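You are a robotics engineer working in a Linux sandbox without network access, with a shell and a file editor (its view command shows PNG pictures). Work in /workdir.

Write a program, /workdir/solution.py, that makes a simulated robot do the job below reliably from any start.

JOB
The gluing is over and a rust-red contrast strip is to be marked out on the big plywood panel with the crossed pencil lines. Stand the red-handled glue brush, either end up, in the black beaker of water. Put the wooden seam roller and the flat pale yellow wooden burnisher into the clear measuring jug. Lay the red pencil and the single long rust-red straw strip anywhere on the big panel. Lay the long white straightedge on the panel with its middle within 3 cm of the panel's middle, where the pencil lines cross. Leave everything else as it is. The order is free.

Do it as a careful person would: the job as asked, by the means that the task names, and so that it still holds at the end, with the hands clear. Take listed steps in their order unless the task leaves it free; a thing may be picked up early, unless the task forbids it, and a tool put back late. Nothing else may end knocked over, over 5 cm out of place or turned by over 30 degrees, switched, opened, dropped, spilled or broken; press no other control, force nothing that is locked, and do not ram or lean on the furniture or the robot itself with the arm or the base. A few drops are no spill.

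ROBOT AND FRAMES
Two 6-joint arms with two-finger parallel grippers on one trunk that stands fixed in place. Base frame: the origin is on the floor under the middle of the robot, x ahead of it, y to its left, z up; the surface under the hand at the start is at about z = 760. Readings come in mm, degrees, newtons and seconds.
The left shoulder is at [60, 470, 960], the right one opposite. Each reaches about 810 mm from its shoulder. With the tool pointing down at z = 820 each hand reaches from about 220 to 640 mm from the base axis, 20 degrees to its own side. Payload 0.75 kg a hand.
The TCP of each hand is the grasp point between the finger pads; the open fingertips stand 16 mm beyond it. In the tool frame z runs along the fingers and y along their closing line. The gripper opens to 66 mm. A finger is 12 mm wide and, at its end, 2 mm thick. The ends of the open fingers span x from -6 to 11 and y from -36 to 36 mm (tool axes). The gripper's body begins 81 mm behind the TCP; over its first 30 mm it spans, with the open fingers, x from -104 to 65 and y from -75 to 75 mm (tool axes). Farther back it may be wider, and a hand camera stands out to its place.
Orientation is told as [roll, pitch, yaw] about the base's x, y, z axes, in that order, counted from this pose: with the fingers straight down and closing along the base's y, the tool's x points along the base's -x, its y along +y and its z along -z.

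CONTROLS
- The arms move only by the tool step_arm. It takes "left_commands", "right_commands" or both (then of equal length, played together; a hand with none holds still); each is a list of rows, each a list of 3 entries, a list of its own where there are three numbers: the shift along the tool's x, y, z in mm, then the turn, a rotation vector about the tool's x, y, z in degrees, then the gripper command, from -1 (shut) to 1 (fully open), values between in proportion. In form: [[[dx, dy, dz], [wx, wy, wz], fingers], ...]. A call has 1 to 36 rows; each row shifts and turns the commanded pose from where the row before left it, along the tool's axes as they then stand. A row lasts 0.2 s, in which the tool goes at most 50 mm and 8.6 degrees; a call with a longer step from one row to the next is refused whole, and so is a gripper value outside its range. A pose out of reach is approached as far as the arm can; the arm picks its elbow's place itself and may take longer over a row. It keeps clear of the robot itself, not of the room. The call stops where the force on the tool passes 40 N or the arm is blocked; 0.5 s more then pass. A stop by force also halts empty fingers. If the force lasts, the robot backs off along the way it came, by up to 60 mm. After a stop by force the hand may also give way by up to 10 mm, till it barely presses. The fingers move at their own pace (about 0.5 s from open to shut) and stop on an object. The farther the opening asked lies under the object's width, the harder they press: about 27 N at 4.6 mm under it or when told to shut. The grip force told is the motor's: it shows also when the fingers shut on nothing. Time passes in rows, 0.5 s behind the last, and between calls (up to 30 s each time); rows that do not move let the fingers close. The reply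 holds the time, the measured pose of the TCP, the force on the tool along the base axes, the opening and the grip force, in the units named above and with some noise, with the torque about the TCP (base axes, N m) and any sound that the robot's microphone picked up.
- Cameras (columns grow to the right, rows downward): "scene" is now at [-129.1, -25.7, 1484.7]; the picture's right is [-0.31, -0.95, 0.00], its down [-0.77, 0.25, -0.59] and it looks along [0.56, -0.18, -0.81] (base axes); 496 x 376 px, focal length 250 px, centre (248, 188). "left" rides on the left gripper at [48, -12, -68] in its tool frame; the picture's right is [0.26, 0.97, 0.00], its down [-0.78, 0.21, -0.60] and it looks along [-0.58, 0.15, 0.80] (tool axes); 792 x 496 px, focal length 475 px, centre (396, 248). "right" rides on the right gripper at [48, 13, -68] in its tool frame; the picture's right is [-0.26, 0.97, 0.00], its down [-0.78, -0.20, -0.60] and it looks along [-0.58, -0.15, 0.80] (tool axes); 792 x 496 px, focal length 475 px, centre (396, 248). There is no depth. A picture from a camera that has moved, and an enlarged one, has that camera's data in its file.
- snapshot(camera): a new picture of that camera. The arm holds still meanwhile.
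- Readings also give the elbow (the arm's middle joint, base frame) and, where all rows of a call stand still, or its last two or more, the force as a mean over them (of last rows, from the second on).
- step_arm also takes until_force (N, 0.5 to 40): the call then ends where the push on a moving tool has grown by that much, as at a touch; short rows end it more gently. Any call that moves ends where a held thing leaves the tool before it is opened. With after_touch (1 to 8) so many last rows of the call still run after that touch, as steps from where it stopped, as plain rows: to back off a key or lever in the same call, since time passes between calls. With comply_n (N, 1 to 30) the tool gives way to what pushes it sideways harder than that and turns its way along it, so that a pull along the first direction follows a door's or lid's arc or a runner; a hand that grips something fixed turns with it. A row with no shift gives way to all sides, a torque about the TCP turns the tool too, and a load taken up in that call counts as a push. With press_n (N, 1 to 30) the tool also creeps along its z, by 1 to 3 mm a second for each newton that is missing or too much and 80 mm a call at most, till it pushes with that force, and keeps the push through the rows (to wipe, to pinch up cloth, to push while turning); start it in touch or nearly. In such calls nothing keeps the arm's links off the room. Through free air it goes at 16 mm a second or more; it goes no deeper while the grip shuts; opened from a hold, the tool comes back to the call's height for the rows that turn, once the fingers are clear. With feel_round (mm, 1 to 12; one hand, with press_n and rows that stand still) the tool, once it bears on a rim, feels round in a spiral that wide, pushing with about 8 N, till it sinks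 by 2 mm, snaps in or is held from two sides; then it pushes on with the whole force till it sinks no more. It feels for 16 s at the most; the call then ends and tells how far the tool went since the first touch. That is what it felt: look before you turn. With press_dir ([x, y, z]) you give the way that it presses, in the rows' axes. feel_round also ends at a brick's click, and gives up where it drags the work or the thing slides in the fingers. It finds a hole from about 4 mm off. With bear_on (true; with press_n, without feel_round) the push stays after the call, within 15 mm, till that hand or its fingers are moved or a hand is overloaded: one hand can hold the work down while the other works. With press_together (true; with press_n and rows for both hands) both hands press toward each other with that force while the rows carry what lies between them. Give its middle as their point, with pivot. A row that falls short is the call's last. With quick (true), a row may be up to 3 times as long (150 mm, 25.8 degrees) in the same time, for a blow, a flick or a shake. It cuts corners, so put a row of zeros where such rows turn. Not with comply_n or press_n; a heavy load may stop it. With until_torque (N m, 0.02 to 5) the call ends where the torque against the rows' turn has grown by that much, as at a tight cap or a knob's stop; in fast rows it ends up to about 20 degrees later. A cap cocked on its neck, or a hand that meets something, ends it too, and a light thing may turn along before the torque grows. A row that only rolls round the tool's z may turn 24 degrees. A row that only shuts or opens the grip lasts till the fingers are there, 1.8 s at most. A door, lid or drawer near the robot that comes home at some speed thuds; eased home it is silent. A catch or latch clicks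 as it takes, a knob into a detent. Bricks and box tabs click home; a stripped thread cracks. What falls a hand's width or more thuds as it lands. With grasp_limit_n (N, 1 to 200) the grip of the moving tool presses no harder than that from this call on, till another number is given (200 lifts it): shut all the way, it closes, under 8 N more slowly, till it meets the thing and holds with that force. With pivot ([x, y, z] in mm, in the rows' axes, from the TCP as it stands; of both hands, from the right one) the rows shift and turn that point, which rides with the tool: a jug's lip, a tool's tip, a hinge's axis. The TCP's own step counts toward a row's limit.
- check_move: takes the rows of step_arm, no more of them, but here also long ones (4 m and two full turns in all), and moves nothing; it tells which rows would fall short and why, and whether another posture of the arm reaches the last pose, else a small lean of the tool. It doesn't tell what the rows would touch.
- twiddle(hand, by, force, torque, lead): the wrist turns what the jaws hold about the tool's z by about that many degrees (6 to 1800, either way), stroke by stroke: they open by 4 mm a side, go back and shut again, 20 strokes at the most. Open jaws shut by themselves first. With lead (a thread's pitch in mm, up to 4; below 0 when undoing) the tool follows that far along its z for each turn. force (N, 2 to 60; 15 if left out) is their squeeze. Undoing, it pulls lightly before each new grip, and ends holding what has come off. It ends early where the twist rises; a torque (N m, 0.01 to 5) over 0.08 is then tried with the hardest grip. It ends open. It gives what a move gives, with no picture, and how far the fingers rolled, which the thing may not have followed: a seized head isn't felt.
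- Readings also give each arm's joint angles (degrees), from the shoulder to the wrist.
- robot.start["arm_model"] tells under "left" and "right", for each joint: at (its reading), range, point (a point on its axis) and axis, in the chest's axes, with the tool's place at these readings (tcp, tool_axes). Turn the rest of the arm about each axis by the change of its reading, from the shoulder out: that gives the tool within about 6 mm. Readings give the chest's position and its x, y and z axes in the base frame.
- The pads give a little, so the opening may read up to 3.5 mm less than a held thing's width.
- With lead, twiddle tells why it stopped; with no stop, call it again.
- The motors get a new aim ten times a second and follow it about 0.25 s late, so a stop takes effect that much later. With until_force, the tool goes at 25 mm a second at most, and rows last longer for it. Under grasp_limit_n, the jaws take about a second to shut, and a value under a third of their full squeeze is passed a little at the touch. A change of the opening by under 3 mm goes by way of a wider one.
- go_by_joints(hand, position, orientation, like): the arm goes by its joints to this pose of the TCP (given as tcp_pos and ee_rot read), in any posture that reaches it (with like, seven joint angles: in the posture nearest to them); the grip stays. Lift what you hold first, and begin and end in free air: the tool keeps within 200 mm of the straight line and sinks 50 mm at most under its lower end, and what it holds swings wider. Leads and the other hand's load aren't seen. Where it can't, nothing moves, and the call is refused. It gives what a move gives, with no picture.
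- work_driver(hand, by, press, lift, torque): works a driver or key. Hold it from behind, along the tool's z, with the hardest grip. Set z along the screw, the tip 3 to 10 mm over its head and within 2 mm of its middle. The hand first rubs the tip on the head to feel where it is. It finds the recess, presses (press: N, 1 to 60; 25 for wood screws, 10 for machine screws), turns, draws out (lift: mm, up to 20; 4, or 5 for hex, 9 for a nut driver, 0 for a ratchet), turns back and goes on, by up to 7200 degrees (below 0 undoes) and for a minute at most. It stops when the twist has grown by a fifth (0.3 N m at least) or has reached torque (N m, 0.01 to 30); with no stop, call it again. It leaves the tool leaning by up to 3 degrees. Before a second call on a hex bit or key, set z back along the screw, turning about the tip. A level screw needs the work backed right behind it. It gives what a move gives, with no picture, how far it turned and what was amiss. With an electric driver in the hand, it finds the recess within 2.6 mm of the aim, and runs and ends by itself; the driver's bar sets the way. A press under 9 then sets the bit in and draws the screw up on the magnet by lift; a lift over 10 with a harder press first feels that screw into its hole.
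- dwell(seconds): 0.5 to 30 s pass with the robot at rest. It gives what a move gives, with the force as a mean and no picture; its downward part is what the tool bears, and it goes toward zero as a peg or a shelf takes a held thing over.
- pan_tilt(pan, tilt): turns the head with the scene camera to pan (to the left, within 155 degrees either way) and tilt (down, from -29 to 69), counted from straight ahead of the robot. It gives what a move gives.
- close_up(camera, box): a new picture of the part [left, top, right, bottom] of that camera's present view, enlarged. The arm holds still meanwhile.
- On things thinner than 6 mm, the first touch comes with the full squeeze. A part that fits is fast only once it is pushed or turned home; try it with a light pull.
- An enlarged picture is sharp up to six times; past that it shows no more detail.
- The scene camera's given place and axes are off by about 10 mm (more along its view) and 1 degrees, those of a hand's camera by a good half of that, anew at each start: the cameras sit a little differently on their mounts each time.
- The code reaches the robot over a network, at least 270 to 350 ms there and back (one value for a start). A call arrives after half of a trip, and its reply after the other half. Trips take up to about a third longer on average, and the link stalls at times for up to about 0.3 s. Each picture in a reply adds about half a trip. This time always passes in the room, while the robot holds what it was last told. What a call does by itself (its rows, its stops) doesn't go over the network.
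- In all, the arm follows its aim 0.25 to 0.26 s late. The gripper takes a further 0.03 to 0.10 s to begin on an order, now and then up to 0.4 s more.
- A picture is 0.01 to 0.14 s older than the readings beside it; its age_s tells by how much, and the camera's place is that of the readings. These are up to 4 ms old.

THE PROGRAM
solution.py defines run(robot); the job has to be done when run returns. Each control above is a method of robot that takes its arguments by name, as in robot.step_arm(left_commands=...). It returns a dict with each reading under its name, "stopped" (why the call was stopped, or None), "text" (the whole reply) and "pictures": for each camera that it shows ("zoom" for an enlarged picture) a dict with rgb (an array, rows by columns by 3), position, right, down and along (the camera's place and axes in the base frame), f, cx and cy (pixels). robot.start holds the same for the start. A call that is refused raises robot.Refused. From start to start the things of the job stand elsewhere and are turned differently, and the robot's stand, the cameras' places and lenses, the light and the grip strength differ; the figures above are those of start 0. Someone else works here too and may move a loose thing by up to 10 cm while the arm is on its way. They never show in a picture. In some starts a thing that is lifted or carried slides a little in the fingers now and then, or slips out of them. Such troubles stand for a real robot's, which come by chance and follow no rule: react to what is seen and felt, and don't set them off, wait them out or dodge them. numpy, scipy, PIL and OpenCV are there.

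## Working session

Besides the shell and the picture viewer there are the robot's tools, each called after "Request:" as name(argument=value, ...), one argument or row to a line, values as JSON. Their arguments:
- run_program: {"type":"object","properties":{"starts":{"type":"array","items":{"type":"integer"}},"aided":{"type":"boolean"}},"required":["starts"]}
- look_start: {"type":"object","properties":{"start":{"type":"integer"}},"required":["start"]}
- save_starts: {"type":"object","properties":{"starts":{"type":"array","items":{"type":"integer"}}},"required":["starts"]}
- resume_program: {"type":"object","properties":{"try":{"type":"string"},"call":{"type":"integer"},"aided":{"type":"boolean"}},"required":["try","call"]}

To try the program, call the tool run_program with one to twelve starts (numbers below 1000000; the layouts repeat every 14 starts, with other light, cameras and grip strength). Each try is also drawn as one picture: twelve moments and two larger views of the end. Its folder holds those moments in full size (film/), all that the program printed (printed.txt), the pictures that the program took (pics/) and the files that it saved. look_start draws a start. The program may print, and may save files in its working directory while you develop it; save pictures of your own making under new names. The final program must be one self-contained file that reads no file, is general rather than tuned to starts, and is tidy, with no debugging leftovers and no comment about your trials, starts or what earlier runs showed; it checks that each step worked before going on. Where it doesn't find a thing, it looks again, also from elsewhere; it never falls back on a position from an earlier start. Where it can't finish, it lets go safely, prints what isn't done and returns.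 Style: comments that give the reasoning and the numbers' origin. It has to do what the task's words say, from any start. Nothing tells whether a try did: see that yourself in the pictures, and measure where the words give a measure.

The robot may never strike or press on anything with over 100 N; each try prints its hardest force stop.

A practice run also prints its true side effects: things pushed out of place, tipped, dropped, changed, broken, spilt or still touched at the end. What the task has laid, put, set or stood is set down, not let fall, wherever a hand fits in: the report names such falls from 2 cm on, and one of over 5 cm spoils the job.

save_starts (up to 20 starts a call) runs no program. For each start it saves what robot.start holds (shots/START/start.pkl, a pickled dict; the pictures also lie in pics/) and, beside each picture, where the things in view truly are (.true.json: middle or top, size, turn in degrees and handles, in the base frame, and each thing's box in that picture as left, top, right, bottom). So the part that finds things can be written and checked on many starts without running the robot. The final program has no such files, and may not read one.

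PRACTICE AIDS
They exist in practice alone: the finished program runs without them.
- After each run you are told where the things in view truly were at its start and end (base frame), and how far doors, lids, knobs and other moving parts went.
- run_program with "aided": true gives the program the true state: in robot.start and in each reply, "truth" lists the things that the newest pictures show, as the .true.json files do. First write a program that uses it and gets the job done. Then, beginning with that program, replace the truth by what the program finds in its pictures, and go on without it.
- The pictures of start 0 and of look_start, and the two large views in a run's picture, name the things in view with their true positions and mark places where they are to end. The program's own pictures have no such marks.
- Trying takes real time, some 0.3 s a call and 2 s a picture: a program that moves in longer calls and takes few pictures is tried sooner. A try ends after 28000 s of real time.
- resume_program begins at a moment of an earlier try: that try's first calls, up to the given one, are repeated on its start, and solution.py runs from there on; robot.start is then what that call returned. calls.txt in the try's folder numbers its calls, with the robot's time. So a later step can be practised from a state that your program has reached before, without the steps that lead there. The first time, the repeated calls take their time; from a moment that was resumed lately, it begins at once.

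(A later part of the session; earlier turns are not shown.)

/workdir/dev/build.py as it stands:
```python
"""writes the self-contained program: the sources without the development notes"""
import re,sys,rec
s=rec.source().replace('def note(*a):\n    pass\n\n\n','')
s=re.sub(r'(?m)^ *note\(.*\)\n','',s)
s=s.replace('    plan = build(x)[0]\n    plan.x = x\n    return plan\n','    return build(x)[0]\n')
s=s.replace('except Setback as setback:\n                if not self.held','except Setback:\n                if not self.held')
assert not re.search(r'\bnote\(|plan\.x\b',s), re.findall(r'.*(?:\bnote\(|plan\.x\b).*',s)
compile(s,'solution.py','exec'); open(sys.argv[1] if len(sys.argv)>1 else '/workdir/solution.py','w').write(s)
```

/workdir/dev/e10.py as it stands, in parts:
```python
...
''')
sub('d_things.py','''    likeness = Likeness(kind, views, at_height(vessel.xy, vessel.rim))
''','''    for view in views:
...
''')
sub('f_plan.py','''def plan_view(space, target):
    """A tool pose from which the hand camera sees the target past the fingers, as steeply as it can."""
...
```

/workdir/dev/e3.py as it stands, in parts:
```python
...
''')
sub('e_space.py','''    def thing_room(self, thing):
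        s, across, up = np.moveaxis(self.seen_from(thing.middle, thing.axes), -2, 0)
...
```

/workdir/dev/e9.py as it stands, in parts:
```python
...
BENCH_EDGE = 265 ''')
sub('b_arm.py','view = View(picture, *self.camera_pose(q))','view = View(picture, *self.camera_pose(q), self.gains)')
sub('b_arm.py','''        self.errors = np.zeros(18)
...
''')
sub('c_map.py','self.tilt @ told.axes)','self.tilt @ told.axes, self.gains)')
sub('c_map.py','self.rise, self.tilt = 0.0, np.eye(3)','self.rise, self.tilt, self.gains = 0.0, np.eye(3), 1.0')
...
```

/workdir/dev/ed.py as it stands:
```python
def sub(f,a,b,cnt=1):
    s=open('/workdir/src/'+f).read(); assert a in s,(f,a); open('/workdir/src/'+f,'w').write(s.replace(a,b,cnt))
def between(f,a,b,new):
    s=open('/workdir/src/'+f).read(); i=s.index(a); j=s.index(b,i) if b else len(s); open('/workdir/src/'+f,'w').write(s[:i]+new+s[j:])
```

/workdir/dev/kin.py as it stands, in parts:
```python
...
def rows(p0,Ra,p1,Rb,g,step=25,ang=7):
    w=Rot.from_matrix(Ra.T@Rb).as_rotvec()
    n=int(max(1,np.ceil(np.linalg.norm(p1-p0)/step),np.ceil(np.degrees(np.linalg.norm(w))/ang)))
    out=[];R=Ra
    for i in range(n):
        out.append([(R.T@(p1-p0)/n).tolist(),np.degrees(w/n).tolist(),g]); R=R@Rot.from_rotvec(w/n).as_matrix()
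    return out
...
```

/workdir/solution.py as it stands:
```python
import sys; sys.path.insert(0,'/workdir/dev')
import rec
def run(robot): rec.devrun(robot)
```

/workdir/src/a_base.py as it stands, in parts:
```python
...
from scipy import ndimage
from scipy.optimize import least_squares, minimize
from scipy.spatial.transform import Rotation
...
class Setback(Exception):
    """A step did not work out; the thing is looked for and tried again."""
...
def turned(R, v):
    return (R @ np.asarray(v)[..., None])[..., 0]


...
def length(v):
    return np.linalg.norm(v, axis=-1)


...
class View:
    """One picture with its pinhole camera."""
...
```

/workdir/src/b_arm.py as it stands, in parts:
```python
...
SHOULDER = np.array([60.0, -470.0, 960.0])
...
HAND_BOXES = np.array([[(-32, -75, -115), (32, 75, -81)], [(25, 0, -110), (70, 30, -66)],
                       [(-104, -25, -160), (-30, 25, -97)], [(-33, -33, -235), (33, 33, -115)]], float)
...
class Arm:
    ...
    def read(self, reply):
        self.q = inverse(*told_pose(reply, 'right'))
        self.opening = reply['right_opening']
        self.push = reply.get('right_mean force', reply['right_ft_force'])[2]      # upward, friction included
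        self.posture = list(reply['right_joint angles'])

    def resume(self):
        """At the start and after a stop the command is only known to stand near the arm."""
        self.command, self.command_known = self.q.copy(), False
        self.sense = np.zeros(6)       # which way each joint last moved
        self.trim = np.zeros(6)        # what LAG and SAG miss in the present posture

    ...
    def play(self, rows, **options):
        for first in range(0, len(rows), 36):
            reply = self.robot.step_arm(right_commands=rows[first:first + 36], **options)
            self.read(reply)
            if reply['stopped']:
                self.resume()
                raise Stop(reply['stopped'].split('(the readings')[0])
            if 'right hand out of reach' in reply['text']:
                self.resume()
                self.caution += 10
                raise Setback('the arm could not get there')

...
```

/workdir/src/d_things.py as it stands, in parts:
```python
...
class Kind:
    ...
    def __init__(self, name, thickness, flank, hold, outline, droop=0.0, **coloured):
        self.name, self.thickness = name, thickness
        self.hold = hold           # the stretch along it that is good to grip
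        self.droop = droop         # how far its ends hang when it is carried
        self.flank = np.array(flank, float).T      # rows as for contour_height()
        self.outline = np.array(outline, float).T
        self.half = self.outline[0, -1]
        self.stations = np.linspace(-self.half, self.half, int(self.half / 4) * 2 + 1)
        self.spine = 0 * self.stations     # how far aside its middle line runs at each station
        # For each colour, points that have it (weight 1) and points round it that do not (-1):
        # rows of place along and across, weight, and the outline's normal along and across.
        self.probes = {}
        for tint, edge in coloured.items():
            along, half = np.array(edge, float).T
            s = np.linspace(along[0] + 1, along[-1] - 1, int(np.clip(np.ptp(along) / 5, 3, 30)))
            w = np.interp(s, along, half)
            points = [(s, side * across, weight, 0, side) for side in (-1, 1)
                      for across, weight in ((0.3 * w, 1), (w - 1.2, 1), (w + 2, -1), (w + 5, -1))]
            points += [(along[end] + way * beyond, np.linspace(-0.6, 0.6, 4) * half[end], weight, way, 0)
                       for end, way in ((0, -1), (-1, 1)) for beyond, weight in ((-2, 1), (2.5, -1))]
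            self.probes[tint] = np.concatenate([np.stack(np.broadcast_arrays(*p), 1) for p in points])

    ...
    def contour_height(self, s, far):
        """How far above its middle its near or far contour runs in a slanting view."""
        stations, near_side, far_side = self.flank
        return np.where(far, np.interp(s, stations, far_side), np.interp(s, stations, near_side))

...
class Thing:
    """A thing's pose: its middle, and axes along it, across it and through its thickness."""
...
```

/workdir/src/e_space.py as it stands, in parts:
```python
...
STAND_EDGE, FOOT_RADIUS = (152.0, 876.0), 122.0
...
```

```bash
cd /workdir; python - <<'E'
import sys; sys.path.insert(0,'dev')
from ed import *
sub('b_arm.py','''            reply = self.robot.step_arm(right_commands=rows[first:first + 36], **options)
''','''            try:
                reply = self.robot.step_arm(right_commands=rows[first:first + 36], **options)
            except self.robot.Refused as refusal:
                self.resume()
                raise Setback('a move was refused: %s' % refusal) from refusal
''')
E
cd dev; python build.py /tmp/final.py; python -m pyflakes /tmp/final.py 2>&1 | head; wc /tmp/final.py; awk 'length>120{print FNR": "length}' /tmp/final.py; python - <<'E'
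import ast,re,collections
s=open('/tmp/final.py').read(); t=ast.parse(s)
names=collections.Counter(re.findall(r'[A-Za-z_][A-Za-z_0-9]*',re.sub(r'(?m)#.*$','',s)))
defs=set()
for n in ast.walk(t):
    if isinstance(n,(ast.FunctionDef,ast.ClassDef)): defs.add(n.name)
    if isinstance(n,ast.Name) and isinstance(n.ctx,ast.Store): defs.add(n.id)
    if isinstance(n,ast.Attribute) and isinstance(n.ctx,ast.Store): defs.add(n.attr)
    if isinstance(n,ast.alias): defs.add(n.asname or n.name)
print('used once:',[d for d in defs if names[d]==1])
for f in ast.walk(t):
    if isinstance(f,ast.FunctionDef):
        st={n.id for n in ast.walk(f) if isinstance(n,ast.Name) and isinstance(n.ctx,ast.Store)}|{a.arg for a in f.args.args}|{h.name for h in ast.walk(f) if isinstance(h,ast.ExceptHandler) and h.name}
        ld={n.id for n in ast.walk(f) if isinstance(n,ast.Name) and isinstance(n.ctx,ast.Load)}
        u=st-ld-{'_','self'}
        if u: print(f.name,u)
E
grep -n -i "trial\|start [0-9]\|earlier run\|runs\b\|debug\|todo\|practice\|truth" /tmp/final.py
```

```text
python3.13: No module named pyflakes
 1864 12220 94781 /tmp/final.py
271: 124
553: 124
654: 125
864: 122
1202: 122
1299: 121
used once: ['__call__', 'minimize']
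728:        self.spine = 0 * self.stations     # how far aside its middle line runs at each station
746:        """How far above its middle its near or far contour runs in a slanting view."""
759:# Sizes as measured in the pictures. The brush runs from handle to bristles, the roller from
```

```bash
cd /workdir; sed -i 's/from scipy.optimize import least_squares, minimize/from scipy.optimize import least_squares/' src/a_base.py; for n in 271 553 654 864 1202 1299; do sed -n ${n}p /tmp/final.py; done; sed -n 1425,1864p /tmp/final.py | grep -n "" | sed -n 1,30p >/dev/null; grep -n "def follow" -A12 /tmp/final.py; grep -n "def descend" -A8 /tmp/final.py;  grep -n "^def run" -A22 /tmp/final.py; grep -n "def find_grasp" -A24 /tmp/final.py
```

```text
HAND_CORNERS = np.array([low + (high - low) * (i, j, k / 2) for low, high in HAND_BOXES for i, j, k in np.ndindex(2, 2, 3)])
                origin, rays, spread = View(self.whole).place, rays @ self.tilt, [20, 2, 2] if reach < 15 else [3, 0.2, 0.2]
                fine = [(a - c) / (2 * (a - 2 * b + c) - 1e-9) for a, b, c in (score[j, i - 1:i + 2], score[j - 1:j + 2, i])]
    best = climb(lambda poses: match(poses) - 0.01 * (((poses - start) / scale) ** 2).sum(1), start, 0.35 * scale, 7, 120)
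        body = np.minimum((corners[..., ::2] - STAND_EDGE).max(-1), length(corners[..., :2] - SHOULDER[:2]) - FOOT_RADIUS)
        return Thing(grasp.kind, pads + turned(swung, before.middle - pads + turned(before.axes, xyz(along, aside, up))),
436:    def follow(self, path):
437-        """Along these joint angles, and on again after a stop that friction explains."""
438-        for again in (True, True, True, False):
439-            try:
440-                return self.play(self.rows_through(path))
441-            except Stop as stop:
442-                if not (again and 'force' in str(stop) and self.q[2] < STRETCHED + 5):
443-                    raise
444-                path = path[np.argmin(length(np.array(path) - self.q)):]
445-
446-    def swing_path(self, start, end, mm=32.0):
447-        """Joint-linear steps short enough for one row each."""
448-        (p, R), (p_end, R_end) = forward(start)[:2], forward(end)[:2]
1667:    def descend(self, p, R, *heights):
1668-        for height in heights:
1669-            miss = self.arm.slide(p + height * UP, R)
1670-            if miss[2] > 9:        # more than friction explains
1671-                raise Setback('something is in the way')
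1672-
1673-    def rise(self):
1674-        """Back up from among the things, the way the hand came."""
1675-        above, self.above = self.above, None
1850:def run(robot):
1851-    job = None
1852-    try:
1853-        job = Job(robot)
1854-        for _ in range(30):            # a job without setbacks takes eight or nine steps
1855-            try:
1856-                if not job.step():
1857-                    break
1858-            except Setback as setback:
1859-                print('Looking again:', setback)
1860-        job.finish()
1861-    except Setback as setback:
1862-        print('Giving up:', setback)
1863-    left = [kind.name for kind in ORDER if not (job and job.is_done(kind))]
1864-    print('Not done: ' + ', '.join(left) if left else 'All six things are in their places.')
1290:def find_grasp(grasp, p, R, views):
1291-    """The grasp as the views show it now: between the flat pads a thing can slide and swing."""
1292-    before = grasp.load(p, R)
1293-    likeness = Likeness(grasp.kind, views, p)
1294-    pads = p + R @ [2.5, 0, TIP - 4]
1295-
1296-    def build(x):
1297-        along, up, aside, swing = x.T
1298-        swung = R @ rot('y', swing) @ R.T
1299-        return Thing(grasp.kind, pads + turned(swung, before.middle - pads + turned(before.axes, xyz(along, aside, up))),
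1300-                     swung @ before.axes)
1301-
1302-    def score(x):
1303-        # A change has to earn its place: one of the sizes here costs 4 % of a perfect match.
1304-        return likeness(build(x)) - 0.04 * length(x / [8, 4, 2, 6])
1305-
1306-    tops = np.array([climb(score, np.zeros(4), [4, 2, 1, 3]), search(score, [-40, -8, -2, -80], [40, 8, 2, 80])])
1307-    best = tops[np.argmax(score(tops))]
1308-    now = build(best)
1309-    return Grasp(grasp.kind, (p - now.middle) @ now.axes, now.axes.T @ R, grasp.width)
1310-
1311-
1312-def grasping(space, thing, s, lean, flip, roll=0.0, anywhere=False):
1313-    """The fingers across a thing at `s`, their tips leaning toward its far end; and the room for that."""
1314-    kind = thing.kind
```

```bash
cd /workdir; python - <<'E'
import sys; sys.path.insert(0,'dev')
from ed import *
sub('b_arm.py',"(i, j, k / 2) for low, high in HAND_BOXES for i, j, k in np.ndindex(2, 2, 3)])","(i, j, k / 2)\n                         for low, high in HAND_BOXES for i, j, k in np.ndindex(2, 2, 3)])")
sub('c_map.py',"                origin, rays, spread = View(self.whole).place, rays @ self.tilt, [20, 2, 2] if reach < 15 else [3, 0.2, 0.2]\n","                origin, rays = View(self.whole).place, rays @ self.tilt\n                spread = [20, 2, 2] if reach < 15 else [3, 0.2, 0.2]       # held back while the edges are rough\n")
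sub('c_map.py',"(a - 2 * b + c) - 1e-9) for a, b, c in (score","(a - 2 * b + c) - 1e-9)        # the peak of a parabola through three cells\n                        for a, b, c in (score")
sub('d_things.py',".sum(1), start, 0.35 * scale, 7, 120)",".sum(1),\n                 start, 0.35 * scale, 7, 120)")
sub('e_space.py',".max(-1), length(corners[..., :2] - SHOULDER[:2]) - FOOT_RADIUS)",".max(-1),\n                          length(corners[..., :2] - SHOULDER[:2]) - FOOT_RADIUS)")
sub('f_plan.py','''        return Thing(grasp.kind, pads + turned(swung, before.middle - pads + turned(before.axes, xyz(along, aside, up))),
                     swung @ before.axes)
''','''        slid = before.middle + turned(before.axes, xyz(along, aside, up))
        return Thing(grasp.kind, pads + turned(swung, slid - pads), swung @ before.axes)
''')
sub('d_things.py',"        self.flank = np.array(flank, float).T      # rows as for contour_height()\n","        self.flank = np.array(flank, float).T      # (mm along it, height of its near and of its far contour)\n")
E
cd dev; python build.py; cd ..; awk 'length>120{print FNR": "length}' solution.py; grep -n "open(\|import \|pickle" solution.py; head -22 solution.py
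```

```text
11:from contextlib import suppress
12:from itertools import chain, compress
14:import cv2
15:import numpy as np
16:from scipy import ndimage
17:from scipy.optimize import least_squares
18:from scipy.spatial.transform import Rotation
"""Clears the gluing tools away and sets the panel up for marking out.

The right arm does all the work. The scene camera gives a top-down map of the bench, scaled
and levelled on the panel. The hand camera, matched against that map, gives the arm's joint
errors, so that the fingers can be put where the map says. Each thing is then looked for
afresh, picked, carried, set down and checked, until a last look finds nothing left to do.

Units are mm and degrees. Places are in the map's frame, which is the base frame to within
the scene camera's error.
"""
from contextlib import suppress
from itertools import chain, compress

import cv2
import numpy as np
from scipy import ndimage
from scipy.optimize import least_squares
from scipy.spatial.transform import Rotation

TABLE = 760.0                  # bench top, as given
PANEL = TABLE + 9.0            # top of the 9 mm plywood
PANEL_HALF = (200.0, 125.0)    # the panel measures 400 x 250
```

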